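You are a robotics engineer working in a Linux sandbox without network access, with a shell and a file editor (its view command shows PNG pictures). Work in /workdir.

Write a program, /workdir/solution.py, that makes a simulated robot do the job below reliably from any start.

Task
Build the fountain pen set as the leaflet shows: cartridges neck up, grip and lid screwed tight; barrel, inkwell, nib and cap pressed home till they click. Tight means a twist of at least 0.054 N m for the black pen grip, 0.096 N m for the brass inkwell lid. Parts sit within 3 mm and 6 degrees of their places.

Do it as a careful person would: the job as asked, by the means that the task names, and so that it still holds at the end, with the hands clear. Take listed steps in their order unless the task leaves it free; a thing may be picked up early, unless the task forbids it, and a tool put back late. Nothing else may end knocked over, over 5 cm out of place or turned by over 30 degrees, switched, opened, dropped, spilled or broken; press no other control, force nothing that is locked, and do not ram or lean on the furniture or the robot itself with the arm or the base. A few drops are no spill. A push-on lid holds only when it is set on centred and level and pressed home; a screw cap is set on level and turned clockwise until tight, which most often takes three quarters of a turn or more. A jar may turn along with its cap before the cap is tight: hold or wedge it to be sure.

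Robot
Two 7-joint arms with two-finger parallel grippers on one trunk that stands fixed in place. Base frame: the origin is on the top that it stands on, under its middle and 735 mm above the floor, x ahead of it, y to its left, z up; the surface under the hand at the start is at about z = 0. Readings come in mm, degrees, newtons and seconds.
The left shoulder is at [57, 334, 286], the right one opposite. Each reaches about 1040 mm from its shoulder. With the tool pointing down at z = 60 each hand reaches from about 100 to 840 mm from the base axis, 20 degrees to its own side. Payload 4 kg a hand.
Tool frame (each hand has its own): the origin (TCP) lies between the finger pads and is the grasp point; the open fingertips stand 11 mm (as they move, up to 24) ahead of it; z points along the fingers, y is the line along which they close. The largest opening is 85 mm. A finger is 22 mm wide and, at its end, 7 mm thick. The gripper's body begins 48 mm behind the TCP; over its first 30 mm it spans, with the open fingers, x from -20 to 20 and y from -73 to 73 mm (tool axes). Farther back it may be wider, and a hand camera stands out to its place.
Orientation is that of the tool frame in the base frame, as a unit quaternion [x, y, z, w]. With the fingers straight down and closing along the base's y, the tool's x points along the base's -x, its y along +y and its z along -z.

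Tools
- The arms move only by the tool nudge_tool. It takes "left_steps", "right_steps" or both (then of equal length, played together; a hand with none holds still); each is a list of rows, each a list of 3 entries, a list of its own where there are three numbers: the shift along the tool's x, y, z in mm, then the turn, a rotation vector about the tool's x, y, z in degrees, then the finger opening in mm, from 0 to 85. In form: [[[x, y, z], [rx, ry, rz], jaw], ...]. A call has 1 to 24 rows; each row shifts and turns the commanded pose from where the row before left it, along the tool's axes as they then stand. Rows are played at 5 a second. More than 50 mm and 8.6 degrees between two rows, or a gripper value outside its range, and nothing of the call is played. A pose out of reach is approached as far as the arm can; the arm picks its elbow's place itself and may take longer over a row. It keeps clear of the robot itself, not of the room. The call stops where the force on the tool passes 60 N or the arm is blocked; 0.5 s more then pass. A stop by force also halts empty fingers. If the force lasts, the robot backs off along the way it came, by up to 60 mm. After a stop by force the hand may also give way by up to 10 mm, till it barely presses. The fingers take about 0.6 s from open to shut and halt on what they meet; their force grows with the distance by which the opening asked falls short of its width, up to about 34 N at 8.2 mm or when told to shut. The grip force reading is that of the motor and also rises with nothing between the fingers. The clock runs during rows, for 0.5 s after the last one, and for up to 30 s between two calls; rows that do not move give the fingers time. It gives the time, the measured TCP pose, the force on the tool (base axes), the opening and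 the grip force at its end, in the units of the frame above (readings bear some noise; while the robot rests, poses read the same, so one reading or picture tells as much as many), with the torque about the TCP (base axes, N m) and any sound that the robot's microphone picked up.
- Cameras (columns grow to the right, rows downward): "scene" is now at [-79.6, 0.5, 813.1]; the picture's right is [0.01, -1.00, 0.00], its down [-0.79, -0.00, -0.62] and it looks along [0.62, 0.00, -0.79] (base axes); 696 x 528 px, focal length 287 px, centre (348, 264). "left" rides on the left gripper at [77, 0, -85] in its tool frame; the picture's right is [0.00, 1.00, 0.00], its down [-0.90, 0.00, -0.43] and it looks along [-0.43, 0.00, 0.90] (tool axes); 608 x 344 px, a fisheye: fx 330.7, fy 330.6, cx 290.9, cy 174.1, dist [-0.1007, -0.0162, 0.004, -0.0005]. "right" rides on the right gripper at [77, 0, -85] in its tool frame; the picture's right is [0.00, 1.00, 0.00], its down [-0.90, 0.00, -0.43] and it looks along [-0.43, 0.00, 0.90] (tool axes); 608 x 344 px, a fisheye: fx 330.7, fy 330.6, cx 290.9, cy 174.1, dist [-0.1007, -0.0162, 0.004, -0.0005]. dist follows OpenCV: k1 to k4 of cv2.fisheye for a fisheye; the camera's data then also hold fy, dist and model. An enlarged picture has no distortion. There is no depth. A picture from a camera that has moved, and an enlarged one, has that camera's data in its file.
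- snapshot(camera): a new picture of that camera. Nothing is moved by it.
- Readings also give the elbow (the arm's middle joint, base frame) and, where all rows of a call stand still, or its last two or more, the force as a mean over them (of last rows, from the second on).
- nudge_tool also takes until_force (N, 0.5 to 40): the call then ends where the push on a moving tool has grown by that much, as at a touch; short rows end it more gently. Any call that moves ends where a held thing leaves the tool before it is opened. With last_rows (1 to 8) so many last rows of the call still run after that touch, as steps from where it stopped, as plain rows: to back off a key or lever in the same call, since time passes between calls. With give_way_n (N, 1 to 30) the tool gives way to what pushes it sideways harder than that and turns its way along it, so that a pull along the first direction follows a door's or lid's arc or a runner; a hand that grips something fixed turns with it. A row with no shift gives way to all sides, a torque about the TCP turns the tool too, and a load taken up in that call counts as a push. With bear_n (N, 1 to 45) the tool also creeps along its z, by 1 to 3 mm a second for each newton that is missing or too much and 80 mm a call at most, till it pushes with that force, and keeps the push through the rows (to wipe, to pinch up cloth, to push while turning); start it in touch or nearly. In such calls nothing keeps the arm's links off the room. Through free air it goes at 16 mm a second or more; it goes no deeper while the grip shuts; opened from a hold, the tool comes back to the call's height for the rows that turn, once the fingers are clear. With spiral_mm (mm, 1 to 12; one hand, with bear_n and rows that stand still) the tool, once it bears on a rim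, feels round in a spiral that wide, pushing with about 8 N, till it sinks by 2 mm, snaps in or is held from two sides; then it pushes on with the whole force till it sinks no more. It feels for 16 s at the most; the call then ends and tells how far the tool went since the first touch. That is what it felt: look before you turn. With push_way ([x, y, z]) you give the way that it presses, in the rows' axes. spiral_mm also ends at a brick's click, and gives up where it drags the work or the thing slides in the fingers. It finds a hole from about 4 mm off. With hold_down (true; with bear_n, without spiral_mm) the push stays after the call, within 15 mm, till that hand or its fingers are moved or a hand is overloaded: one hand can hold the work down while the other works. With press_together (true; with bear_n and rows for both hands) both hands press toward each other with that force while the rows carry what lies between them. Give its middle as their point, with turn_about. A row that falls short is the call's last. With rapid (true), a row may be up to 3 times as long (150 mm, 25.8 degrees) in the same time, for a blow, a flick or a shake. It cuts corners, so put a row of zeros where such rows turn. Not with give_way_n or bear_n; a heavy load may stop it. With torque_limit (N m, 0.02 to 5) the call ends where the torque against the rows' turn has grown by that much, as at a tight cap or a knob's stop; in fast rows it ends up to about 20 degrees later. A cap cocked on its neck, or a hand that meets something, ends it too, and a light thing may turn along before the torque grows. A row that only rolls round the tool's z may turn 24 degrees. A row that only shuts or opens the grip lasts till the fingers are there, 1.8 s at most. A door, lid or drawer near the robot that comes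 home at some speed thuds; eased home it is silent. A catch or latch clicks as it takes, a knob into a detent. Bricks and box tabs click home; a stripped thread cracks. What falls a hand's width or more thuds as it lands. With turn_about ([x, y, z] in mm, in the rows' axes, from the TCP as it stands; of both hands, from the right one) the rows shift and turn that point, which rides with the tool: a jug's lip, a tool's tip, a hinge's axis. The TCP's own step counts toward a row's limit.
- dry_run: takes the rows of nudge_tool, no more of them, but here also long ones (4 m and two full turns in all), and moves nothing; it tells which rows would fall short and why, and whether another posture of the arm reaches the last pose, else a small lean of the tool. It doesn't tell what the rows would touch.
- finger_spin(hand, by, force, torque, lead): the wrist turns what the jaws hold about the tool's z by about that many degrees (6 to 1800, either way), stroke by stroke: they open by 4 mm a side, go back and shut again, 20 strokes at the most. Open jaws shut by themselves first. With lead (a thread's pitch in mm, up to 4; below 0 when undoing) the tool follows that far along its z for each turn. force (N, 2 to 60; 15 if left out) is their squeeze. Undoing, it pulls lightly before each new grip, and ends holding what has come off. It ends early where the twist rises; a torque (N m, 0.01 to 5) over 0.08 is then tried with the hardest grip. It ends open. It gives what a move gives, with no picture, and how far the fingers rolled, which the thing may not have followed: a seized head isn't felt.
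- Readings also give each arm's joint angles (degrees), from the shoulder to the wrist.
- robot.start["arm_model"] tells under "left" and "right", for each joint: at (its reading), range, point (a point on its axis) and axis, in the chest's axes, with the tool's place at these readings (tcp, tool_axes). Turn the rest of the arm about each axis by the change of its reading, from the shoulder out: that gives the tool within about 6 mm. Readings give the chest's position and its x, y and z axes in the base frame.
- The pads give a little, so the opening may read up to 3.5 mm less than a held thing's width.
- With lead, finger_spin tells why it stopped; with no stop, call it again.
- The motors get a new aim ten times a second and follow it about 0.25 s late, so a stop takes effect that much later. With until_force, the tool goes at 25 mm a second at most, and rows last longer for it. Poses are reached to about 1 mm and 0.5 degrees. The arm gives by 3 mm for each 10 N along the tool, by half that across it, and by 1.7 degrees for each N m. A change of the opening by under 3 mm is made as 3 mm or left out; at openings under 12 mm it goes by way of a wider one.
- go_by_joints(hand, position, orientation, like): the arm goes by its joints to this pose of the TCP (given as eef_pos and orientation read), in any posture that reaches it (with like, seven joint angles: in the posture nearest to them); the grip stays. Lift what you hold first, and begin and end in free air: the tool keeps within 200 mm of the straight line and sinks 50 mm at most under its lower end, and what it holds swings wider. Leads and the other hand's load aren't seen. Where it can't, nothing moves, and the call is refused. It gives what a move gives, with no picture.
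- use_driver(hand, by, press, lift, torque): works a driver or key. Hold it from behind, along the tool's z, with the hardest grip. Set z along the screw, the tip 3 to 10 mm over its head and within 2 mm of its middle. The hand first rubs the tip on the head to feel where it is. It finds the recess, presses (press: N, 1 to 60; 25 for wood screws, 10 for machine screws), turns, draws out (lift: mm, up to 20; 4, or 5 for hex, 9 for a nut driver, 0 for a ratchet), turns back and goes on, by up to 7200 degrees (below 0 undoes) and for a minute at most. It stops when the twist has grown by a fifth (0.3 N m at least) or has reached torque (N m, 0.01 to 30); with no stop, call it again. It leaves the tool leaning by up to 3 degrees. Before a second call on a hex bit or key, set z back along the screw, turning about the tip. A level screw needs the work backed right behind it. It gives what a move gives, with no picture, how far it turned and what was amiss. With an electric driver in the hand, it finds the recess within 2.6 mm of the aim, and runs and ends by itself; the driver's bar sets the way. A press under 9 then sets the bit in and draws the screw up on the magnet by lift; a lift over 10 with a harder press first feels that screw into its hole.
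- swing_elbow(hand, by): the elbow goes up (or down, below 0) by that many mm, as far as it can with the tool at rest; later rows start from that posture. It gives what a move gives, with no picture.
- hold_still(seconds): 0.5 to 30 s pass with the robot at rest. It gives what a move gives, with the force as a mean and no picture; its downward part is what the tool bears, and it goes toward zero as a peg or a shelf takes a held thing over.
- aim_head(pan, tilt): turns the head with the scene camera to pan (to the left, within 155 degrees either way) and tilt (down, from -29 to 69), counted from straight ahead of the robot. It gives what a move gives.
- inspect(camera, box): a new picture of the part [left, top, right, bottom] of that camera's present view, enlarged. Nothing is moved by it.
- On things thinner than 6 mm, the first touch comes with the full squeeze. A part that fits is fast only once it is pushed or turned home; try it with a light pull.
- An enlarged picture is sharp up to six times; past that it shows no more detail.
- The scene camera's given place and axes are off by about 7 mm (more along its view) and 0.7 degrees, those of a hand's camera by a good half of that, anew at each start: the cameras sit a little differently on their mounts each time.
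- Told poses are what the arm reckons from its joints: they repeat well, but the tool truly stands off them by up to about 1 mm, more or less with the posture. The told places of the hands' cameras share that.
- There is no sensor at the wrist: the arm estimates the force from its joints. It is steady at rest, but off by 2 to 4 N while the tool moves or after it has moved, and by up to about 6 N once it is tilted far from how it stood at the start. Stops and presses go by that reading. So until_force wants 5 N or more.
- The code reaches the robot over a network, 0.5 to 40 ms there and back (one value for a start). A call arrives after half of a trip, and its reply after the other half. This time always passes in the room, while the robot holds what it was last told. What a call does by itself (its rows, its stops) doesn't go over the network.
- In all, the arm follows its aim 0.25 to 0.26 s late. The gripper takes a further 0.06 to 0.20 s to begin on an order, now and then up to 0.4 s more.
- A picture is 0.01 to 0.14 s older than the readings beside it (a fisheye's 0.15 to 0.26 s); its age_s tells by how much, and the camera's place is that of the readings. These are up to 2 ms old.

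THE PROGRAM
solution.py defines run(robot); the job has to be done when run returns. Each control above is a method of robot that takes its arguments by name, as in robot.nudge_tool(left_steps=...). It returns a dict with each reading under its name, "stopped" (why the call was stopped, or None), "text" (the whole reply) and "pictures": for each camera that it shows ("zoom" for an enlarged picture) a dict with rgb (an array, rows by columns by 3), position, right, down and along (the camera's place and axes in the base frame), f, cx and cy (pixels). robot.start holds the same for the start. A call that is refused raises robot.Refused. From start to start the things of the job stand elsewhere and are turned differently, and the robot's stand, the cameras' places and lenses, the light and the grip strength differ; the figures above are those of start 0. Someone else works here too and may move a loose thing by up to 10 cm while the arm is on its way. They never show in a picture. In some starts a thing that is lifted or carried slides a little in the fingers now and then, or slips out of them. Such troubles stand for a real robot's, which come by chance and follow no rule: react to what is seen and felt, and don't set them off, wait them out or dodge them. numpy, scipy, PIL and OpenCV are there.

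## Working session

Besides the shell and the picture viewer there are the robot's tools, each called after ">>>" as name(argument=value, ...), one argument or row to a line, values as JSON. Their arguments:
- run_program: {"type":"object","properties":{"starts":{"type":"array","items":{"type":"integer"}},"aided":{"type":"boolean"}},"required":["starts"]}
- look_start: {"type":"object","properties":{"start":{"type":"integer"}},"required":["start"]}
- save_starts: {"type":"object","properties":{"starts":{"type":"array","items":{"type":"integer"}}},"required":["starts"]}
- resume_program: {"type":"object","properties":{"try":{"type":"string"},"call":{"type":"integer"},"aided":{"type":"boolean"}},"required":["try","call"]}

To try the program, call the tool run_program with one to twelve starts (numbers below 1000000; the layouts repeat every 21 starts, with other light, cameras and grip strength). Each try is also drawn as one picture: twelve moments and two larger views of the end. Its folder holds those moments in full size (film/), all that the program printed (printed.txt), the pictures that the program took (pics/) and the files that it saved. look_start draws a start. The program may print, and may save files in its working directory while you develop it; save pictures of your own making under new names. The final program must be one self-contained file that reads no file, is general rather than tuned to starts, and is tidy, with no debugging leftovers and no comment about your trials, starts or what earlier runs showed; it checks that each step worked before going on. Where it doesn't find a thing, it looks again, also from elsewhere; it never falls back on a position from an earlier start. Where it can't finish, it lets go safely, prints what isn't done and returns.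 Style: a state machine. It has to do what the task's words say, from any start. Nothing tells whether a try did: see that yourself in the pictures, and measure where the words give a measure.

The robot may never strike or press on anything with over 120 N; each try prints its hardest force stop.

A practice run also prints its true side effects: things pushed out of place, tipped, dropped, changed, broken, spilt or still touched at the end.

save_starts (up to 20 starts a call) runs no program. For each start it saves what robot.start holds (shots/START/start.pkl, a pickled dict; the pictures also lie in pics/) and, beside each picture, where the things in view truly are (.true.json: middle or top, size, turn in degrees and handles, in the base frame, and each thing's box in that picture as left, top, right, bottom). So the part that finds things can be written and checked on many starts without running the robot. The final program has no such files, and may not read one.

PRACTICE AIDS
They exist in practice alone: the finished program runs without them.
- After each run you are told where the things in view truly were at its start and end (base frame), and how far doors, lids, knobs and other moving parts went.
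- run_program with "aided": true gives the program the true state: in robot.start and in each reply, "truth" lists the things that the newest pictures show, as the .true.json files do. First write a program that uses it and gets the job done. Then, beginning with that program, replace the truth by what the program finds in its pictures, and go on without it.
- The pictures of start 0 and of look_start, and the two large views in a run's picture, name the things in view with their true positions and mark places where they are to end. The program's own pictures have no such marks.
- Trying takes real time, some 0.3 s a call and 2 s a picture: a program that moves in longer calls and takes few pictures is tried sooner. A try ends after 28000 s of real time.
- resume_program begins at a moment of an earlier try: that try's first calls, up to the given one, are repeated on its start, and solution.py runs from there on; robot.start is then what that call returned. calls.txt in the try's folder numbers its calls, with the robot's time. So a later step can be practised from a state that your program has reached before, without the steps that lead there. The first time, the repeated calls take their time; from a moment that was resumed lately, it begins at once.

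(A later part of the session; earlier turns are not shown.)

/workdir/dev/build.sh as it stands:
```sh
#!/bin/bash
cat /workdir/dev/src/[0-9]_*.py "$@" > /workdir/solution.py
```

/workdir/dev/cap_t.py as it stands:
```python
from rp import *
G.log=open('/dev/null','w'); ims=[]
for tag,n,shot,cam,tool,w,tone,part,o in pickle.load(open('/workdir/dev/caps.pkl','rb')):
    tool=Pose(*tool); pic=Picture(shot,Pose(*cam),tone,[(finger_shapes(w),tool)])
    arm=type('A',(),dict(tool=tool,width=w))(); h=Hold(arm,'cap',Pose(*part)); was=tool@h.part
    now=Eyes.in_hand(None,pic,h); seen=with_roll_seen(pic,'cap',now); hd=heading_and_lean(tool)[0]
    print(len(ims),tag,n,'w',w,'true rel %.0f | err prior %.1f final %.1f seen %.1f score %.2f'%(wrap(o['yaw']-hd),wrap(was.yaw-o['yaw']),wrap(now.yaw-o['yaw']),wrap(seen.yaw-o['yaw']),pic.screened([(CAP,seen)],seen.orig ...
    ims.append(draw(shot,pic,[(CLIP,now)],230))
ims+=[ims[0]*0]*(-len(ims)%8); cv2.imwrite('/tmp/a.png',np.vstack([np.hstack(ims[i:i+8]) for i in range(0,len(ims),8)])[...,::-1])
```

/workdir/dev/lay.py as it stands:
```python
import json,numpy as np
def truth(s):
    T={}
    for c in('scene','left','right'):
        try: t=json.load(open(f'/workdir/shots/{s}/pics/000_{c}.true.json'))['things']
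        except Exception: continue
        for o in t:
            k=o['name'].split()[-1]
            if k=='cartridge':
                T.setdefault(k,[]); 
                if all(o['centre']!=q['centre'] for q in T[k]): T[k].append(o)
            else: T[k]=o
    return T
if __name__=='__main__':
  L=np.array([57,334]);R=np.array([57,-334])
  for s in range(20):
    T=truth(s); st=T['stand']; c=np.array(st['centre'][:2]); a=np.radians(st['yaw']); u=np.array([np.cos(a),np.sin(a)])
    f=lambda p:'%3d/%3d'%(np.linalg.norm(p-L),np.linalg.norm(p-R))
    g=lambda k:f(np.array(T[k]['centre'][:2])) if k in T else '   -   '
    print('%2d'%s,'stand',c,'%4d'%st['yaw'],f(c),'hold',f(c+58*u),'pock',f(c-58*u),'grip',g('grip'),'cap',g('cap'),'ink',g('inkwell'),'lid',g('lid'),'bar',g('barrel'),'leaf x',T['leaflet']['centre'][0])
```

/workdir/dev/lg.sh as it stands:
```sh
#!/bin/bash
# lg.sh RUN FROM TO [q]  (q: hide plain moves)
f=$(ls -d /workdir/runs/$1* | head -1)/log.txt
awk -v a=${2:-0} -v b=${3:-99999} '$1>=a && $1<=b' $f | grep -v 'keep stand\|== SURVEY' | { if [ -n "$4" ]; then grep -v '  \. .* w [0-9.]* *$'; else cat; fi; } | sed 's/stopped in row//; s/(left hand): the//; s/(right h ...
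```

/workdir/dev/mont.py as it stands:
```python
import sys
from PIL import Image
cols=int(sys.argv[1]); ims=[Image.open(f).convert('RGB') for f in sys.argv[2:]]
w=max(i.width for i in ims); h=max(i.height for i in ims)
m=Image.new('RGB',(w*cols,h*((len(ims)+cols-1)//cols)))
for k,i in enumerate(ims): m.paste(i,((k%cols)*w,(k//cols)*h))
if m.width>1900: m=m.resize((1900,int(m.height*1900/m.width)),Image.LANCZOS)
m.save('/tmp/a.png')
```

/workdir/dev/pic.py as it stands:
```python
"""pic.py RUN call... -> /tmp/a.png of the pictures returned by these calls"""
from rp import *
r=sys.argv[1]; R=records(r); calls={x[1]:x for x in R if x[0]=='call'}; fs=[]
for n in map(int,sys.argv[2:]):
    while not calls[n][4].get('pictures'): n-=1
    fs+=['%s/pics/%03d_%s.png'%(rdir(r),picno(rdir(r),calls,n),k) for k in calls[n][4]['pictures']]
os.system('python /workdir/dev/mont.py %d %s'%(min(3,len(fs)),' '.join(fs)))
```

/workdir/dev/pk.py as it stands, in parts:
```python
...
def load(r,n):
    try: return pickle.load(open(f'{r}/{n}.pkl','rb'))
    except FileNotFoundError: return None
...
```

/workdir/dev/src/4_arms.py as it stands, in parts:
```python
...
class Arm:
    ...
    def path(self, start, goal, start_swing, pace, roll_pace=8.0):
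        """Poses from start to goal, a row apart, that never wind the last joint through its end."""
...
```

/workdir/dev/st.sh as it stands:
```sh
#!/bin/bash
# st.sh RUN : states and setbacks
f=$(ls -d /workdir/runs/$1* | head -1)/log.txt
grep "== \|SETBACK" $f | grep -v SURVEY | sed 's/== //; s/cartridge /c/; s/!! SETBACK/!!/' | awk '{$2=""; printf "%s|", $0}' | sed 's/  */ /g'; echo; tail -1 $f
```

```bash
cd /workdir/dev; time python tplan.py 2>&1 | tail -25
```

```text
0 bar R-53/0(1.1)g8>R-73/0(0.7) | car L70/0(1.1)g8>L35/0(0.5) | gri R11/0(3.8)g8>z130 L13/47(3.0)>L35/0(0.5) s135R62/0(8.5) | nib L26/0(0.9)g8>L35/0(0.5) | cap L-42/8(8.9)g8>z130 R20/49(6.2)>R-133/0(2.9) | ink R5/8(2.3)g8>R14/8(1.1) | lid R-1/0(1.1)g8>R-0/0(0.7) s90R60/0(16.0) | car L72/0(1.3)g8>L-2/0(0.7) | car L73/0(1.3)g8>L-12/0(0.7) 3s
1 bar L45/0(1.1)g8>L7/0(0.7) | car L72/0(1.1)g8>L52/0(0.5) | gri R69/0(3.6)g8>z130 L13/47(2.6)>L52/0(0.5) s135R66/0(8.7) | nib R-56/0(1.2)g8>R-54/0(0.7) | cap L-16/8(6.6)g8>z130 R20/49(5.1)>R-114/0(1.9) | ink R84/8(2.7)g8>R29/8(1.1) | lid R-3/0(1.2)g8>R2/0(0.7) s75R62/0(16.5) | car L73/0(1.3)g8>L-7/0(0.7) | car L74/0(1.4)g8>L-47/0(0.7) 3s
2 bar R-53/0(1.2)g8>R-18/0(0.7) | car L75/0(1.6)g8>L23/0(0.9) | gri R-14/0(4.2)g8>z130 L13/47(3.3)>L23/0(0.8) s150R72/0(8.4) | nib L33/0(1.0)g8>L23/0(0.6) | cap L71/10(8.2)g8>z130 R7/45(6.3)>R-138/0(3.2) | ink R24/8(4.2)g8>R10/8(3.0) | lid R-4/0(1.3)g8>R-4/0(0.7) s90R56/0(15.9) | car L76/0(1.4)g8>L4/0(0.8) | car L73/8(2.0)g8>L-43/8(0.8) 3s
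3 bar R-55/0(1.2)g8>R-2/0(0.7) | car R-52/0(1.2)g8>R-2/0(0.7) | gri L-81/0(3.9)g8>z130 R-13/47(2.8)>R-2/0(0.7) s150R73/0(8.4) | nib L78/0(2.1)g8>L-80/0(1.2) | cap L41/0(4.1)g8>z130 R-14/45(3.2)>R28/0(0.7) | ink L-4/8(2.3)g8>L-34/8(1.1) | lid R-59/0(1.2)g8>R1/0(0.7) s90L5/0(18.0) | car R-46/0(1.3)g8>R-5/0(0.7) | car L-3/8(2.7)g8>L30/8(1.4) 3s
4 bar L34/0(1.1)g8>L-30/0(0.7) | car R-52/0(1.1)g8>R-61/0(0.6) | gri R133/8(6.7)g8>z130 L16/43(2.7)>L45/0(0.6) s150R74/0(8.5) | nib R-61/0(1.2)g8>R29/0(0.7) | cap R63/0(11.6)g8 ASIDE L-72/0(4.2)>z130 R-14/45(3.2)>R-61/0(0.6) | ink L26/8(2.9)g8>L-101/8(1.8) | lid R-17/0(1.2)g8>R-22/0(0.7) s60L-65/0(22.4) | car L70/0(1.1)g8>L50/0(0.6) | car L72/0(1.3)g8>L-7/0(0.7) 4s
5 bar R-40/0(1.1)g8>R-21/0(0.7) | car L69/0(1.1)g8>L41/0(0.5) | gri R2/0(11.9)g8 ASIDE R0/0(3.4)>z130 L13/47(2.6)>L41/0(0.5) s150L71/0(8.6) | nib R-48/0(1.1)g8>R-21/0(0.7) | cap L51/0(5.1)g8>z130 R16/45(3.8)>R-81/0(1.0) | ink R72/8(2.6)g8>R59/8(1.2) | lid R-3/0(1.2)g8>R-72/0(0.7) s60R78/0(19.1) | car R-7/8(1.7)g8>R-55/8(0.6) | car R3/8(2.1)g8>R-55/8(1.0) 4s
6 bar L34/0(1.1)g8>L-27/0(0.7) | car L68/0(1.1)g8>L48/0(0.6) | gri L-13/0(4.1)g8>z130 R-13/47(2.7)>R-58/0(0.7) s135R62/0(8.6) | nib R-61/0(1.7)g8>R92/0(1.2) | cap L-31/0(3.6)g8>z130 R-14/45(2.8)>R2/0(0.7) | ink L-22/8(2.4)g8>L-44/8(1.1) | lid R-26/0(1.2)g8>R-12/0(0.7) s90L-4/0(17.3) | car L70/0(1.3)g8>L-6/0(0.7) | car L72/0(1.2)g8>L51/0(0.6) 3s
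7 bar L40/0(0.9)g8>L50/0(0.5) | car L71/0(1.1)g8>L50/0(0.5) | gri R-29/0(12.6)g8 ASIDE R0/0(3.4)>z130 L13/47(2.5)>L50/0(0.5) s150R68/0(8.6) | nib L25/0(0.9)g8>L50/0(0.5) | cap L-83/10(7.8)g8>z130 R27/45(5.7)>R-127/0(2.5) | ink R68/8(2.9)g8>R19/8(1.1) | lid L64/0(2.9)g8>L-4/0(1.1) s90R66/0(16.1) | car L72/0(1.3)g8>L-6/0(0.7) | car L74/0(1.3)g8>L-1/0(0.7) 4s
8 bar L38/0(0.9)g8>L35/0(0.4) | car L66/0(1.0)g8>L35/0(0.4) | gri R-22/0(3.2)g8>z130 L13/47(2.5)>L35/0(0.4) s150R70/0(8.6) | nib L26/0(0.9)g8>L35/0(0.4) | cap L67/0(8.6)g5>z130 R17/45(5.2)>R-125/0(2.4) | ink R80/8(2.7)g8>R21/8(1.1) | lid R6/0(1.1)g8>R-7/0(0.7) s90R68/0(16.2) | car L68/0(1.3)g8>L-4/0(0.7) | car L69/0(1.3)g8>L-14/0(0.7) 3s
9 bar L36/0(0.8)g8>L43/0(0.4) | car R-38/0(0.9)g8>R-61/0(0.5) | gri R39/0(13.6)g8 ASIDE L-5/0(3.4)>z130 R-13/47(2.6)>R-61/0(0.5) s150R74/0(8.5) | nib L23/0(0.8)g8>L43/0(0.4) | cap L-21/0(5.9)g8>z130 R16/45(5.0)>R-121/0(2.2) | ink R-9/8(2.3)g8>R24/8(1.1) | lid L-8/0(2.8)g8>L-10/0(0.7) s90R71/0(16.3) | car R-30/0(1.2)g8>R4/0(0.7) | car L69/0(1.3)g8>L-8/0(0.7) 4s
10 bar L45/0(1.1)g8>L29/0(0.7) | car L72/0(1.0)g8>L14/0(0.4) | gri R69/10(5.3)g8>z130 L17/47(3.0)>L14/0(0.4) s150L74/0(8.5) | nib L33/0(1.6)g8>L-91/0(1.2) | cap L62/0(7.5)g5>z130 R-9/46(5.5)>R96/8(2.5) | ink L64/8(3.0)g8>L-1/8(1.1) | lid L1/8(4.2)g8>L126/8(2.8) s90L44/0(15.7) | car L69/8(2.0)g8>L3/8(0.7) | car L70/8(2.7)g8>L7/8(1.0) 3s
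11 bar R-40/0(1.1)g8>R-19/0(0.7) | car L69/0(1.0)g8>L30/0(0.4) | gri L-70/0(3.6)g8>z130 R-13/47(2.6)>R-64/0(0.5) s150L75/0(8.5) | nib L35/0(1.1)g8>L-45/0(0.7) | cap L-45/0(6.0)g8>z130 R-44/45(4.7)>R101/0(1.4) | ink R12/8(2.4)g8>R-42/8(1.1) | lid R-29/0(1.2)g8>R-60/0(0.5) s75L68/0(16.6) | car L70/0(1.7)g8>L42/0(0.4) | car R3/8(1.8)g8>R47/8(0.7) 3s
12 bar R-50/0(1.1)g8>R-17/0(0.7) | car L72/0(1.3)g8>L28/0(0.7) | gri L19/8(4.2)g8>z130 R-9/51(2.8)>R-62/0(0.7) s150R73/0(8.4) | nib L32/0(0.9)g8>L28/0(0.5) | cap R-43/0(11.1)g8 ASIDE R0/0(6.8)>z130 L-128/41(6.0)>L-27/8(0.7) | ink R-7/8(2.8)g8>R11/8(1.6) | lid R-29/15(4.8)g8>R65/15(1.0) s90R57/0(15.9) | car L74/0(1.3)g8>L7/0(0.7) | car L75/0(1.7)g8>L72/0(1.1) 4s
13 bar L43/0(1.1)g8>L-25/0(0.7) | car L72/0(1.2)g8>L65/0(0.6) | gri R-26/0(3.3)g8>z130 L13/47(2.7)>L65/0(0.6) s135L65/0(8.6) | nib L30/0(1.1)g8>L35/0(0.7) | cap L-81/0(8.2)g8>z130 R18/41(7.0)>R-143/8(3.7) | ink R-9/8(2.3)g8>R2/8(1.1) | lid R-5/0(1.2)g8>R2/0(0.7) s90R47/0(15.7) | car L73/0(1.3)g8>L-5/0(0.7) | car L74/0(1.3)g8>L73/0(0.7) 3s
14 bar L43/0(1.1)g8>L-13/0(0.7) | car L68/0(1.0)g8>L17/0(0.5) | gri R-79/0(3.7)g8>z130 L13/47(2.6)>L17/0(0.5) s150L77/0(8.6) | nib L77/0(2.1)g8>L-88/0(1.1) | cap L-59/8(7.1)g8>z130 R-23/42(5.5)>R69/8(2.8) | ink L47/8(2.3)g8>L-34/8(1.1) | lid R-59/8(3.4)g8>R-91/8(1.4) s90L7/0(16.5) | car L70/0(1.1)g8>L12/0(0.5) | car L-4/8(2.3)g8>L-8/8(1.1) 4s
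15 bar L36/0(1.1)g8>L-0/0(0.7) | car R-38/0(0.9)g8>R-59/0(0.5) | gri R71/0(3.5)g8>z130 L13/47(2.5)>L45/0(0.4) s150L75/0(8.5) | nib L23/0(1.1)g8>L-0/0(0.7) | cap L3/0(6.5)g8>z130 R-44/45(5.9)>R136/0(3.1) | ink R13/8(2.3)g8>R-12/8(1.1) | lid R-8/0(0.9)g8>R-58/0(0.5) s90R32/0(15.7) | car R-30/0(1.2)g8>R1/0(0.7) | car L69/0(1.0)g8>L54/0(0.5) 3s
16 bar L34/0(1.1)g8>L4/0(0.7) | car L69/0(1.0)g8>L49/0(0.5) | gri R-37/8(4.0)g8>z130 L9/51(2.6)>L49/0(0.5) s150L79/0(8.7) | nib L64/0(1.7)g8>L-71/0(0.9) | cap L58/10(5.0)g8>z130 R-23/45(2.9)>R37/0(0.7) | ink L33/8(2.2)g8>L-19/8(1.1) | lid R-14/0(1.1)g8>R-3/0(0.7) s90L23/0(16.0) | car R-46/0(1.4)g8>R2/0(0.7) | car L72/0(1.3)g8>L-35/0(0.7) 3s
17 bar L45/0(1.0)g8>L50/0(0.6) | car L72/0(1.2)g8>L50/0(0.6) | gri R-51/0(4.0)g8>z130 L13/47(3.1)>L50/0(0.6) s150R72/0(8.4) | nib L33/0(1.3)g8>L-70/0(0.9) | cap L-54/0(4.1)g8>z130 R-14/45(3.2)>R87/0(1.1) | ink R62/8(3.1)g8>R-81/8(1.4) | lid R10/0(1.1)g8>R-56/0(0.6) s90L62/0(16.0) | car L69/8(2.0)g8>L12/8(0.7) | car L70/8(2.9)g8>L17/8(1.2) 3s
18 bar L34/0(1.0)g8>L46/0(0.6) | car R-52/0(1.1)g8>R-59/0(0.6) | gri L8/0(12.1)g8 ASIDE L0/0(3.6)>z130 R-13/47(2.7)>R-59/0(0.6) s135R61/0(8.5) | nib L18/0(1.3)g8>L-74/0(0.9) | cap L17/0(4.3)g8>z130 R-14/45(3.5)>R76/0(0.9) | ink L-76/8(2.6)g8>L12/8(1.1) | lid R-27/0(1.1)g8>R-52/0(0.6) s90L58/0(15.6) | car L70/0(1.2)g8>L53/0(0.6) | car L72/0(1.5)g8>L-29/0(0.9) 4s
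19 bar R-55/0(1.2)g8>R-61/0(0.7) | car L68/0(1.1)g8>L33/0(0.5) | gri R1/0(21.5)g3 ASIDE L-73/0(3.8)>z130 R-13/47(2.8)>R-61/0(0.7) s150R74/0(8.4) | nib L20/0(1.0)g8>L48/0(0.6) | cap L62/10(6.9)g8>z130 R7/45(4.8)>R-121/0(2.2) | ink R10/8(2.3)g8>R24/8(1.1) | lid R-15/0(1.1)g8>R-4/0(0.7) s90R71/0(16.3) | car L70/0(1.3)g8>L-7/0(0.7) | car L72/0(1.5)g8>L-76/0(0.9) 4s
real	1m8.930s
user	1m8.017s
sys	0m1.043s
```

```bash
cd /workdir/dev; python sight_t.py cap nib 2>&1 | awk '{print $3,$8,$9,$12}' | tr '\n' ';' ; echo; python cap_t.py 2>&1 | tail -8; ./build.sh dbg.py; python -c "import ast;ast.parse(open('/workdir/solution.py').read())"
```

```text
cap 0.76 t91 0.55;cap 0.75 t91 0.53;cap 0.87 t91 0.73;cap 0.76 t91 0.56;cap 0.81 t91 0.68;cap 0.77 t91 0.57;cap 0.73 t91 0.52;cap 0.73 t91 0.56;cap 0.86 t91 0.63;cap 0.84 t90 0.67;cap 0.87 t91 0.71;cap 0.71 t91 0.66;cap 0.86 t91 0.70;cap 0.72 t91 0.52;cap 0.75 t90 0.54;cap 0.85 t90 0.72;cap 0.73 t91 0.52;cap 0.70 t91 0.53;cap 0.78 t91 0.58;cap 0.77 t91 0.56;cap 0.74 t91 0.56;cap 0.88 t91 0.74;cap 0.88 t91 0.73;cap 0.88 t91 0.74;nib 0.71 t99 0.59;cap 0.87 t91 0.72;cap 0.71 t91 0.52;
13 044_start25 252 w 16.5 true rel 2 | err prior -2.0 final -1.6 seen -1.2 score 0.90
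14 044_start27 248 w 16.4 true rel -2 | err prior 2.4 final 1.0 seen 0.6 score 0.92
15 044_start28 240 w 16.0 true rel 30 | err prior -0.2 final -0.0 seen 0.3 score 0.64
16 044_start28 247 w 16.0 true rel 30 | err prior 0.0 final 0.1 seen 0.5 score 0.69
17 044_start28 258 w 16.0 true rel 30 | err prior 0.2 final 0.1 seen 0.5 score 0.73
18 044_start28 270 w 16.0 true rel 30 | err prior 0.6 final 0.5 seen 0.8 score 0.71
19 044_start30 241 w 16.1 true rel -29 | err prior -1.2 final -0.6 seen 0.1 score 0.82
20 044_start40 240 w 15.9 true rel 30 | err prior -0.3 final 0.1 seen 0.8 score 0.74
```

>>> run_program(
  starts=[22,23,26,31,32,33,34,35],
  aided=true,
)

```text
start 22: the program ran to its end; ended at 708 s after 396 calls; force stops 0; side effects: none; picture: runs/045_start22/film.png
truly, at the start (base frame, mm): green marble stand middle [237.0, 92.0, 33.0], turned -77.0 degrees; ink cartridge middle [235.0, -207.0, 46.0], turned -90.0 degrees; ink cartridge middle [235.0, -252.0, 46.0], turned -90.0 degrees; ink cartridge middle [235.0, -297.0, 46.0], turned -90.0 degrees; six-sided pen barrel middle [375.0, 20.0, 44.0], turned -90.0 degrees; black pen grip middle [270.0, -139.0, 16.0], turned 109.0 degrees; gold pen nib middle [375.0, 130.0, 30.0], turned -90.0 degrees; peach pen cap middle [265.0, 259.0, 17.0], turned -131.0 degrees; blue inkwell middle [430.0, -54.0, 29.0], turned 37.0 degrees; brass inkwell lid middle [354.0, -349.0, 16.0], turned 99.0 degrees; pen set leaflet middle [572.0, -50.0, 133.0], turned -90.0 degrees; cream craft board middle [305.0, -50.0, 12.0], turned -90.0 degrees
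truly, at the end (base frame, mm): green marble stand middle [237.0, 93.0, 33.0], turned -77.0 degrees; ink cartridge middle [237.0, 92.0, 77.0], turned -91.0 degrees; ink cartridge middle [268.0, 40.0, 68.0], turned -152.0 degrees; ink cartridge middle [234.0, 32.0, 68.0], turned 148.0 degrees; six-sided pen barrel middle [237.0, 92.0, 66.0], turned -136.0 degrees; black pen grip middle [237.0, 92.0, 112.0], turned -138.0 degrees; peach pen cap middle [237.0, 91.0, 133.0], turned -78.0 degrees; blue inkwell middle [224.0, 149.0, 42.0], turned 13.0 degrees; brass inkwell lid middle [224.0, 149.0, 61.0], turned 172.0 degrees; orange t-shirt middle [211.0, 537.0, 38.0], its own corners (two of the hem, then the upper outer ends) [[138.0, 537.0, 1.0], [210.0, 551.0, 1.0], [264.0, 444.0, 1.0], [162.0, 622.0, 1.0]], the middle of its top edge [290.0, 528.0, 7.0], 19% lying open
The barrel is in place.
The cartridge 1 is in place.
The grip is in place.
The nib is in place.
The cap is in place.
The inkwell is in place.
The lid is in place.
The cartridge 2 is in place.
The cartridge 3 is in place.
The pen set is built.

start 23: the program ran to its end; ended at 713 s after 396 calls; force stops 0; side effects: none; picture: runs/045_start23/film.png
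truly, at the start (base frame, mm): green marble stand middle [242.0, 232.0, 33.0], turned -96.0 degrees; ink cartridge middle [202.0, -188.0, 46.0], turned -90.0 degrees; ink cartridge middle [202.0, -233.0, 46.0], turned -90.0 degrees; ink cartridge middle [202.0, -278.0, 46.0], turned -90.0 degrees; six-sided pen barrel middle [341.0, 39.0, 44.0], turned -90.0 degrees; black pen grip middle [391.0, 5.0, 16.0], turned -149.0 degrees; gold pen nib middle [341.0, 149.0, 30.0], turned -90.0 degrees; peach pen cap middle [414.0, 194.0, 17.0], turned -34.0 degrees; blue inkwell middle [260.0, -142.0, 29.0], turned 71.0 degrees; brass inkwell lid middle [346.0, -349.0, 16.0], turned 83.0 degrees; pen set leaflet middle [571.0, 6.0, 133.0], turned -90.0 degrees; cream craft board middle [271.0, -31.0, 12.0], turned -90.0 degrees
truly, at the end (base frame, mm): green marble stand middle [241.0, 232.0, 33.0], turned -96.0 degrees; ink cartridge middle [241.0, 232.0, 77.0], turned -96.0 degrees; ink cartridge middle [252.0, 172.0, 68.0], turned -126.0 degrees; ink cartridge middle [218.0, 176.0, 68.0], turned -141.0 degrees; six-sided pen barrel middle [241.0, 232.0, 66.0], turned -36.0 degrees; black pen grip middle [241.0, 232.0, 112.0], turned -124.0 degrees; peach pen cap middle [241.0, 231.0, 133.0], turned -96.0 degrees; blue inkwell middle [246.0, 290.0, 42.0], turned 84.0 degrees; brass inkwell lid middle [246.0, 290.0, 61.0], turned 152.0 degrees; orange t-shirt middle [211.0, 587.0, 38.0], its own corners (two of the hem, then the upper outer ends) [[138.0, 587.0, 1.0], [210.0, 601.0, 1.0], [264.0, 494.0, 1.0], [162.0, 672.0, 1.0]], the middle of its top edge [290.0, 578.0, 7.0], 19% lying open
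The barrel is in place.
The cartridge 1 is in place.
The grip is in place.
The nib is in place.
The cap is in place.
The inkwell is in place.
The lid is in place.
The cartridge 2 is in place.
The cartridge 3 is in place.
The pen set is built.

start 26: the program ran to its end; ended at 777 s after 443 calls; force stops 0; side effects: none; picture: runs/045_start26/film.png
truly, at the start (base frame, mm): green marble stand middle [290.0, 103.0, 33.0], turned -49.0 degrees; ink cartridge middle [285.0, -257.0, 46.0], turned -90.0 degrees; ink cartridge middle [285.0, -302.0, 46.0], turned -90.0 degrees; ink cartridge middle [285.0, -347.0, 46.0], turned -90.0 degrees; six-sided pen barrel middle [425.0, -30.0, 44.0], turned -90.0 degrees; black pen grip middle [463.0, 41.0, 16.0], turned 45.0 degrees; gold pen nib middle [425.0, 80.0, 30.0], turned -90.0 degrees; peach pen cap middle [452.0, 157.0, 17.0], turned 114.0 degrees; blue inkwell middle [475.0, -150.0, 29.0], turned -79.0 degrees; brass inkwell lid middle [439.0, -359.0, 16.0], turned 98.0 degrees; pen set leaflet middle [627.0, -140.0, 133.0], turned -89.0 degrees; cream craft board middle [355.0, -100.0, 12.0], turned -90.0 degrees
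truly, at the end (base frame, mm): green marble stand middle [288.0, 102.0, 33.0], turned -48.0 degrees; ink cartridge middle [288.0, 102.0, 77.0], turned -93.0 degrees; ink cartridge middle [341.0, 71.0, 68.0], turned -93.0 degrees; ink cartridge middle [314.0, 48.0, 68.0], turned -93.0 degrees; six-sided pen barrel middle [288.0, 102.0, 66.0], turned -48.0 degrees; black pen grip middle [288.0, 102.0, 112.0], turned -139.0 degrees; peach pen cap middle [289.0, 101.0, 133.0], turned -49.0 degrees; blue inkwell middle [249.0, 145.0, 42.0], turned 42.0 degrees; brass inkwell lid middle [249.0, 145.0, 61.0], turned 90.0 degrees; orange t-shirt middle [261.0, 487.0, 38.0], its own corners (two of the hem, then the upper outer ends) [[187.0, 487.0, 1.0], [260.0, 501.0, 1.0], [314.0, 394.0, 1.0], [211.0, 572.0, 1.0]], the middle of its top edge [340.0, 478.0, 7.0], 19% lying open
The barrel is in place.
The cartridge 1 is in place.
The grip is in place.
The nib is in place.
The cap is in place.
The inkwell is in place.
The lid is in place.
The cartridge 2 is in place.
The cartridge 3 is in place.
The pen set is built.

start 31: the program ran to its end; ended at 801 s after 442 calls; force stops 0; side effects: none; picture: runs/045_start31/film.png
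truly, at the start (base frame, mm): green marble stand middle [323.0, 279.0, 33.0], turned 167.0 degrees; ink cartridge middle [235.0, -207.0, 46.0], turned -90.0 degrees; ink cartridge middle [235.0, -252.0, 46.0], turned -90.0 degrees; ink cartridge middle [235.0, -297.0, 46.0], turned -90.0 degrees; six-sided pen barrel middle [375.0, 20.0, 44.0], turned -90.0 degrees; black pen grip middle [443.0, -122.0, 16.0], turned -78.0 degrees; gold pen nib middle [375.0, 130.0, 30.0], turned -90.0 degrees; peach pen cap middle [360.0, 173.0, 17.0], turned -52.0 degrees; blue inkwell middle [395.0, -234.0, 29.0], turned 98.0 degrees; brass inkwell lid middle [236.0, -354.0, 16.0], turned 165.0 degrees; pen set leaflet middle [575.0, -45.0, 133.0], turned -88.0 degrees; cream craft board middle [305.0, -50.0, 12.0], turned -90.0 degrees
truly, at the end (base frame, mm): green marble stand middle [323.0, 280.0, 33.0], turned 168.0 degrees; ink cartridge middle [323.0, 280.0, 77.0], turned -89.0 degrees; ink cartridge middle [264.0, 275.0, 68.0], turned -102.0 degrees; ink cartridge middle [270.0, 308.0, 68.0], turned -88.0 degrees; six-sided pen barrel middle [323.0, 280.0, 66.0], turned -73.0 degrees; black pen grip middle [323.0, 280.0, 112.0], turned -98.0 degrees; gold pen nib middle [323.0, 280.0, 136.0], turned 168.0 degrees; peach pen cap middle [322.0, 280.0, 133.0], turned 168.0 degrees; blue inkwell middle [380.0, 267.0, 42.0], turned 78.0 degrees; brass inkwell lid middle [380.0, 268.0, 61.0], turned -13.0 degrees; orange t-shirt middle [211.0, 537.0, 38.0], its own corners (two of the hem, then the upper outer ends) [[138.0, 537.0, 1.0], [210.0, 551.0, 1.0], [264.0, 444.0, 1.0], [162.0, 622.0, 1.0]], the middle of its top edge [290.0, 528.0, 7.0], 19% lying open
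The barrel is in place.
The cartridge 1 is in place.
The grip is in place.
The nib is in place.
The cap is in place.
The inkwell is in place.
The lid is in place.
The cartridge 2 is in place.
The cartridge 3 is in place.
The pen set is built.

start 32: the program ran to its end; ended at 721 s after 412 calls; force stops 0; side effects: none; picture: runs/045_start32/film.png
truly, at the start (base frame, mm): green marble stand middle [310.0, 187.0, 33.0], turned -165.0 degrees; ink cartridge middle [285.0, -257.0, 46.0], turned -90.0 degrees; ink cartridge middle [285.0, -302.0, 46.0], turned -90.0 degrees; ink cartridge middle [285.0, -347.0, 46.0], turned -90.0 degrees; six-sided pen barrel middle [425.0, -30.0, 44.0], turned -90.0 degrees; black pen grip middle [338.0, -215.0, 16.0], turned -132.0 degrees; gold pen nib middle [425.0, 80.0, 30.0], turned -90.0 degrees; peach pen cap middle [496.0, 151.0, 17.0], turned -160.0 degrees; blue inkwell middle [415.0, -169.0, 29.0], turned 128.0 degrees; brass inkwell lid middle [487.0, -326.0, 16.0], turned -28.0 degrees; pen set leaflet middle [622.0, -100.0, 133.0], turned -90.0 degrees; cream craft board middle [355.0, -100.0, 12.0], turned -90.0 degrees
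truly, at the end (base frame, mm): green marble stand middle [311.0, 188.0, 33.0], turned -166.0 degrees; ink cartridge middle [311.0, 188.0, 77.0], turned -92.0 degrees; ink cartridge middle [258.0, 157.0, 68.0], turned -90.0 degrees; ink cartridge middle [251.0, 190.0, 68.0], turned 30.0 degrees; six-sided pen barrel middle [311.0, 188.0, 66.0], turned -47.0 degrees; black pen grip middle [311.0, 188.0, 112.0], turned 150.0 degrees; peach pen cap middle [310.0, 187.0, 133.0], turned -165.0 degrees; blue inkwell middle [367.0, 202.0, 42.0], turned 104.0 degrees; brass inkwell lid middle [367.0, 202.0, 61.0], turned -55.0 degrees; orange t-shirt middle [261.0, 487.0, 38.0], its own corners (two of the hem, then the upper outer ends) [[187.0, 487.0, 1.0], [260.0, 501.0, 1.0], [314.0, 394.0, 1.0], [211.0, 572.0, 1.0]], the middle of its top edge [340.0, 478.0, 7.0], 19% lying open
The barrel is in place.
The cartridge 1 is in place.
The grip is in place.
The nib is in place.
The cap is in place.
The inkwell is in place.
The lid is in place.
The cartridge 2 is in place.
The cartridge 3 is in place.
The pen set is built.

start 33: the program did not end by itself; ended at 21714 s after 10883 calls; force stops 0; side effects: none; picture: runs/045_start33/film.png
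truly, at the start (base frame, mm): green marble stand middle [243.0, 209.0, 33.0], turned -96.0 degrees; ink cartridge middle [227.0, -197.0, 46.0], turned -90.0 degrees; ink cartridge middle [226.0, -242.0, 46.0], turned -90.0 degrees; ink cartridge middle [226.0, -287.0, 46.0], turned -90.0 degrees; six-sided pen barrel middle [368.0, 29.0, 44.0], turned -90.0 degrees; black pen grip middle [436.0, -195.0, 16.0], turned -37.0 degrees; gold pen nib middle [368.0, 139.0, 30.0], turned -90.0 degrees; peach pen cap middle [333.0, 202.0, 17.0], turned 109.0 degrees; blue inkwell middle [303.0, -172.0, 29.0], turned -64.0 degrees; brass inkwell lid middle [237.0, -350.0, 16.0], turned 117.0 degrees; pen set leaflet middle [566.0, -47.0, 133.0], turned -90.0 degrees; cream craft board middle [298.0, -41.0, 12.0], turned -90.0 degrees
truly, at the end (base frame, mm): green marble stand middle [243.0, 209.0, 33.0], turned -96.0 degrees; ink cartridge middle [243.0, 209.0, 78.0], turned -97.0 degrees; ink cartridge middle [227.0, -242.0, 46.0], turned -90.0 degrees; ink cartridge middle [226.0, -287.0, 46.0], turned -90.0 degrees; six-sided pen barrel middle [243.0, 209.0, 66.0], turned -36.0 degrees; black pen grip middle [279.0, -42.0, 16.0], turned 51.0 degrees; gold pen nib middle [369.0, 139.0, 30.0], turned -90.0 degrees; peach pen cap middle [333.0, 204.0, 17.0], turned 112.0 degrees; blue inkwell middle [303.0, -171.0, 29.0], turned -65.0 degrees; brass inkwell lid middle [237.0, -350.0, 16.0], turned 117.0 degrees; cream craft board middle [298.0, -40.0, 12.0], turned -90.0 degrees; pen set leaflet middle [566.0, -47.0, 133.0], turned -90.0 degrees; orange t-shirt middle [211.0, 537.0, 38.0], its own corners (two of the hem, then the upper outer ends) [[137.0, 537.0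, 1.0], [210.0, 551.0, 1.0], [264.0, 444.0, 1.0], [161.0, 622.0, 1.0]], the middle of its top edge [290.0, 528.0, 7.0], 19% lying open
The barrel is in place.
The cartridge 1 is in place.
EXAMINE: the left hand didn't get to its goal: it fell short
EXAMINE: the left hand didn't get to its goal: it fell short
EXAMINE: the left hand didn't get to its goal: it fell short
EXAMINE: the left hand didn't get to its goal: it fell short
EXAMINE: the left hand didn't get to its goal: it fell short
EXAMINE: the left hand didn't get to its goal: it fell short
EXAMINE: the left hand didn't get to its goal: it fell short
EXAMINE: the left hand didn't get to its goal: it fell short
EXAMINE: the left hand didn't get to its goal: it fell short

start 34: the program ran to its end; ended at 701 s after 396 calls; force stops 0; side effects: none; picture: runs/045_start34/film.png
truly, at the start (base frame, mm): green marble stand middle [243.0, 7.0, 33.0], turned -116.0 degrees; ink cartridge middle [220.0, -182.0, 46.0], turned -91.0 degrees; ink cartridge middle [219.0, -227.0, 46.0], turned -91.0 degrees; ink cartridge middle [218.0, -272.0, 46.0], turned -91.0 degrees; six-sided pen barrel middle [364.0, 42.0, 44.0], turned -91.0 degrees; black pen grip middle [377.0, -176.0, 16.0], turned 1.0 degrees; gold pen nib middle [367.0, 152.0, 30.0], turned -91.0 degrees; peach pen cap middle [393.0, 286.0, 17.0], turned 5.0 degrees; blue inkwell middle [285.0, -205.0, 29.0], turned 19.0 degrees; brass inkwell lid middle [392.0, -344.0, 16.0], turned -7.0 degrees; pen set leaflet middle [569.0, -4.0, 133.0], turned -91.0 degrees; cream craft board middle [293.0, -27.0, 12.0], turned -91.0 degrees
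truly, at the end (base frame, mm): green marble stand middle [244.0, 8.0, 33.0], turned -116.0 degrees; ink cartridge middle [243.0, 7.0, 78.0], turned -86.0 degrees; ink cartridge middle [233.0, -52.0, 68.0], turned -161.0 degrees; ink cartridge middle [202.0, -38.0, 68.0], turned -87.0 degrees; six-sided pen barrel middle [243.0, 7.0, 66.0], turned -176.0 degrees; black pen grip middle [243.0, 7.0, 112.0], turned -143.0 degrees; gold pen nib middle [243.0, 7.0, 136.0], turned -117.0 degrees; peach pen cap middle [243.0, 6.0, 133.0], turned -117.0 degrees; blue inkwell middle [270.0, 60.0, 42.0], turned 64.0 degrees; brass inkwell lid middle [270.0, 60.0, 61.0], turned 66.0 degrees; orange t-shirt middle [211.0, 537.0, 38.0], its own corners (two of the hem, then the upper outer ends) [[138.0, 537.0, 1.0], [210.0, 551.0, 1.0], [264.0, 444.0, 1.0], [162.0, 622.0, 1.0]], the middle of its top edge [290.0, 528.0, 7.0], 19% lying open
The barrel is in place.
The cartridge 1 is in place.
The grip is in place.
The nib is in place.
The cap is in place.
The inkwell is in place.
The lid is in place.
The cartridge 2 is in place.
The cartridge 3 is in place.
The pen set is built.

start 35: the program ran to its end; ended at 799 s after 442 calls; force stops 0; side effects: none; picture: runs/045_start35/film.png
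truly, at the start (base frame, mm): green marble stand middle [421.0, 252.0, 33.0], turned 124.0 degrees; ink cartridge middle [282.0, -233.0, 46.0], turned -90.0 degrees; ink cartridge middle [282.0, -278.0, 46.0], turned -90.0 degrees; ink cartridge middle [282.0, -323.0, 46.0], turned -90.0 degrees; six-sided pen barrel middle [422.0, -6.0, 44.0], turned -90.0 degrees; black pen grip middle [343.0, 105.0, 16.0], turned -20.0 degrees; gold pen nib middle [422.0, 104.0, 30.0], turned -90.0 degrees; peach pen cap middle [296.0, 227.0, 17.0], turned 3.0 degrees; blue inkwell middle [338.0, -178.0, 29.0], turned -11.0 degrees; brass inkwell lid middle [298.0, -366.0, 16.0], turned -1.0 degrees; pen set leaflet middle [628.0, -89.0, 133.0], turned -90.0 degrees; cream craft board middle [352.0, -76.0, 12.0], turned -90.0 degrees
truly, at the end (base frame, mm): green marble stand middle [421.0, 251.0, 33.0], turned 123.0 degrees; ink cartridge middle [421.0, 251.0, 78.0], turned -88.0 degrees; ink cartridge middle [376.0, 290.0, 68.0], turned -87.0 degrees; ink cartridge middle [404.0, 308.0, 68.0], turned -88.0 degrees; six-sided pen barrel middle [421.0, 251.0, 66.0], turned -117.0 degrees; black pen grip middle [421.0, 250.0, 112.0], turned -101.0 degrees; gold pen nib middle [422.0, 250.0, 136.0], turned 84.0 degrees; peach pen cap middle [421.0, 251.0, 133.0], turned 123.0 degrees; blue inkwell middle [453.0, 202.0, 42.0], turned -58.0 degrees; brass inkwell lid middle [453.0, 202.0, 61.0], turned -44.0 degrees; orange t-shirt middle [261.0, 537.0, 38.0], its own corners (two of the hem, then the upper outer ends) [[187.0, 537.0, 1.0], [260.0, 551.0, 1.0], [314.0, 444.0, 1.0], [211.0, 622.0, 1.0]], the middle of its top edge [340.0, 528.0, 7.0], 19% lying open
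The barrel is in place.
The cartridge 1 is in place.
The grip is in place.
The nib is in place.
The cap is in place.
The inkwell is in place.
INSERT: the lid slipped out of the fingers
INSERT: the lid slipped out of the fingers
The lid is in place.
The cartridge 2 is in place.
The cartridge 3 is in place.
The pen set is built.
```

```bash
cd /workdir/dev; du -sh /workdir/runs/045_start33; df -h /workdir | tail -1; ./st.sh 045_start33 | cut -c1-1500; ./lg.sh 045_start33 84 165 q | cut -c1-150 | head -70
```

```text
1.2G	/workdir/runs/045_start33
/dev/vda        252G  5.6G   76G   7% /
0 ORIENT barrel|21 PICK barrel|29 INSERT barrel|45 CHECK barrel|55 PICK c1|63 INSERT c1|77 PUSH c1|97 CHECK c1|106 SWEEP grip|144 EXAMINE grip|148 !! the left hand didn't get to its goal: it fell short|148 RECOVER grip|157 SWEEP grip|194 EXAMINE grip|199 !! the left hand didn't get to its goal: it fell short|199 RECOVER grip|207 SWEEP grip|245 EXAMINE grip|249 !! the left hand didn't get to its goal: it fell short|249 RECOVER grip|257 SWEEP grip|294 EXAMINE grip|298 !! the left hand didn't get to its goal: it fell short|298 RECOVER grip|307 SWEEP grip|344 EXAMINE grip|348 !! the left hand didn't get to its goal: it fell short|348 RECOVER grip|357 SWEEP grip|394 EXAMINE grip|399 !! the left hand didn't get to its goal: it fell short|399 RECOVER grip|407 SWEEP grip|445 EXAMINE grip|449 !! the left hand didn't get to its goal: it fell short|449 RECOVER grip|458 SWEEP grip|496 EXAMINE grip|500 !! the left hand didn't get to its goal: it fell short|500 RECOVER grip|509 SWEEP grip|547 EXAMINE grip|551 !! the left hand didn't get to its goal: it fell short|551 RECOVER grip|560 SWEEP grip|588 PICK grip|595 SET_DOWN grip|603 PICK grip|611 SET_DOWN grip|619 PICK grip|627 SET_DOWN grip|635 PICK grip|642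 SET_DOWN grip|650 PICK grip|658 SET_DOWN grip|666 PICK grip|673 SET_DOWN grip|681 PICK grip|689 SET_DOWN grip|697 PICK grip|705 SET_DOWN grip|713 PICK grip|721 SET_DOWN grip|729 PICK grip|737 SET_DOWN grip|745 PICK grip|752 SET_DOWN grip|760 PICK grip|768 SET_DOWN grip|776 PICK grip|784 
10883 21714    . nudge r 1  [279.2 -41.9  74.4] F [-0.8 -2.4 -0.4] w 27.4  
 95 144 press True goal 138.2 idle 0.3
 97 146 == CHECK cartridge 1
 100 149 host off stand [-0.1 0.6 0. ] [ 0.1 -0.1 -0.2]
 100 149 seated cartridge 1 0.78 proud -1.4 err [ 1. 0.1 -0.9] tilt 0/2 yaw -96.4/-97.0
 106 154 keep grip 0.45 [ 53.6 -34.9 0.1] err [-382.4 160.1 1.6] tilt 0/94 yaw 0.0/-37.0
 106 154 survey cpu 5
 106 154 == SWEEP grip
 116 168 keep grip 0.35 [281.7 455.7 7.9] err [-142.5 663.5 -9.3] tilt 94/94 yaw 47.2/-37.0
 116 168 scan cpu 6
 125 181 keep grip 0.36 [374.6 24.5 23.1] err [-61.4 219.5 24.6] tilt 0/94 yaw 0.0/-37.0
 125 181 scan cpu 7
 135 202 keep grip 0.28 [ 77. -385.1 8. ] err [-344.7 -180.1 -9.3] tilt 94/94 yaw 35.2/-37.0
 135 202 scan cpu 5
 144 213 keep grip 0.34 [539.2 228.4 8. ] err [ 97.9 406.8 -9.3] tilt 94/94 yaw -107.6/-37.0
 144 213 scan cpu 7
 144 213 == EXAMINE grip
 148 232 !! SETBACK the left hand didn't get to its goal: it fell short
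 148 232 == RECOVER grip
 157 242 keep grip 0.45 [ 52.3 -35. 0.1] err [-383.7 160. 1.6] tilt 0/94 yaw 0.0/-37.0
 157 242 survey cpu 6
 157 242 == SWEEP grip
```

```bash
cd /workdir/dev; python ok.py 045_start2 045_start31 045_start32 045_start34 045_start35
```

```text
045_start22 totals [1080.0, 720.0] {'snap': 4} Fmax 23 stand moved 1 | cap e[ 1.9 -0.4  0. ] t0 y-1
045_start23 totals [1079.0, 719.0] {'snap': 4} Fmax 25 stand moved 1 |
045_start26 totals [1079.0, 721.0] {'pop': 1, 'snap': 5} Fmax 29 stand moved 2 |
045_start31 totals [1077.0, 720.0] {'pop': 1, 'snap': 5} Fmax 29 stand moved 1 |
045_start32 totals [1080.0, 745.0] {'snap': 4} Fmax 27 stand moved 1 |
045_start34 totals [1079.0, 711.0] {'pop': 1, 'snap': 5} Fmax 29 stand moved 1 | cap e[ 2.2 -0.   0. ] t0 y-1
045_start35 totals [1079.0, 719.0] {'pop': 1, 'snap': 5} Fmax 27 stand moved 1 |
```

```bash
cd /workdir/dev; python - <<'EOF'
import pickle,os,glob,shutil
d='/workdir/runs/045_start33'
f=open(d+'/rec.pkl','rb'); out=open(d+'/rec2.pkl','wb')
while True:
    x=pickle.load(f)
    if x[1]>700: break
    pickle.dump(x,out)
    if x[0]=='call' and x[4].get('pictures'): n=globals().get('n',0)+1
out.close(); os.replace(d+'/rec2.pkl',d+'/rec.pkl')
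nums=sorted({int(os.path.basename(p).split('_')[0]) for p in glob.glob(d+'/pics/*.png')}-{0})
print(n,len(nums),nums[:5])
for p in glob.glob(d+'/pics/*'):
    if int(os.path.basename(p).split('_')[0])>nums[n-1]: os.remove(p)
L=open(d+'/log.txt').readlines(); open(d+'/log.txt','w').writelines(l for l in L if l[:5].strip().isdigit() and int(l.split()[0])<=700)
EOF
du -sh /workdir/runs/045_start33; ./lg.sh 045_start33 17 21 q; ./lg.sh 045_start33 560 625 q | cut -c1-130; python pic.py 045_start33 105 106 135
```

```text
251 2259 [6, 7, 11, 12, 17]
126M	/workdir/runs/045_start33
 18 34 keep inkwell 0.73 [ 303.7 -172.7 9. ] err [ 0.7 -0.7 0. ] tilt 0/0 yaw 25.8/-64.0
 18 34 keep lid 0.78 [ 236.9 -351.1 9.1] err [-0.1 -1.1 -0.4] tilt 0/0 yaw 0.0/117.0
 18 34 keep cap 0.76 [310.4 192.4 17.3] err [ 2.9 -0.8 0.1] tilt 91/90 yaw 19.0/109.0
 21 34 keep grip 0.46 [ 52. -34.7 0.1] err [-384. 160.3 1.6] tilt 0/94 yaw 0.0/-37.0
 21 34 survey cpu 7
 21 34 == PICK barrel
 21 34 plan pick right at [369.3 28.2 69.1] swing -50 lean 0 cost 1.2 open 31
 560 938 keep grip 0.45 [ 53.4 -35. 0.1] err [-382.6 160. 1.6] tilt 0/94 yaw 0.0/-37.0
 560 938 survey cpu 6
 560 938 == SWEEP grip
 569 952 keep grip 0.36 [279.6 452.6 7.9] err [-144.4 660.2 -9.3] tilt 94/94 yaw 46.4/-37.0
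 569 952 scan cpu 7
 578 965 keep grip 0.37 [ 51.7 -19.3 8. ] err [-397.7 164.5 -9.3] tilt 94/94 yaw -140.2/-37.0
 578 965 scan cpu 8
 588 986 keep grip 0.66 [ 423.4 -184.8 17. ] err [ 1.2 -0.4 -0.4] tilt 95/94 yaw -37.3/-37.0
 588 986 scan cpu 6
 588 986 == PICK grip
 588 986 plan pick right at [ 437.2 -195.4 34.3] swing -57 lean 0 cost 10.5 open 28 ASIDE
 591 999 keep grip 0.75 [ 421.9 -184.1 17.1] err [-0.3 0.2 -0.3] tilt 95/94 yaw -37.5/-37.0
 591 999 plan pick right at [ 435.7 -194.8 34.3] swing -58 lean 0 cost 9.8 open 28 ASIDE
 595 1010 == SET_DOWN grip
 603 1025 == PICK grip
 603 1025 plan pick right at [278.6 -40.9 34.3] swing 0 lean 0 cost 10.4 open 28 ASIDE
 607 1036 keep grip 0.74 [268.3 -54. 16.9] err [-1.7 0.5 -0.3] tilt 94/94 yaw 50.9/51.0
 607 1036 plan pick right at [279.3 -40.5 34.3] swing -2 lean 0 cost 9.8 open 28 ASIDE
 611 1045 == SET_DOWN grip
 619 1058 == PICK grip
 619 1058 plan pick right at [278.6 -40.9 34.3] swing 0 lean 0 cost 10.4 open 28 ASIDE
 623 1067 keep grip 0.75 [267.1 -55.6 16.9] err [-1.5 0.4 -0.3] tilt 94/94 yaw 53.5/53.0
 623 1067 plan pick right at [277.5 -41.6 34.3] swing 0 lean 0 cost 9.7 open 28 ASIDE
```

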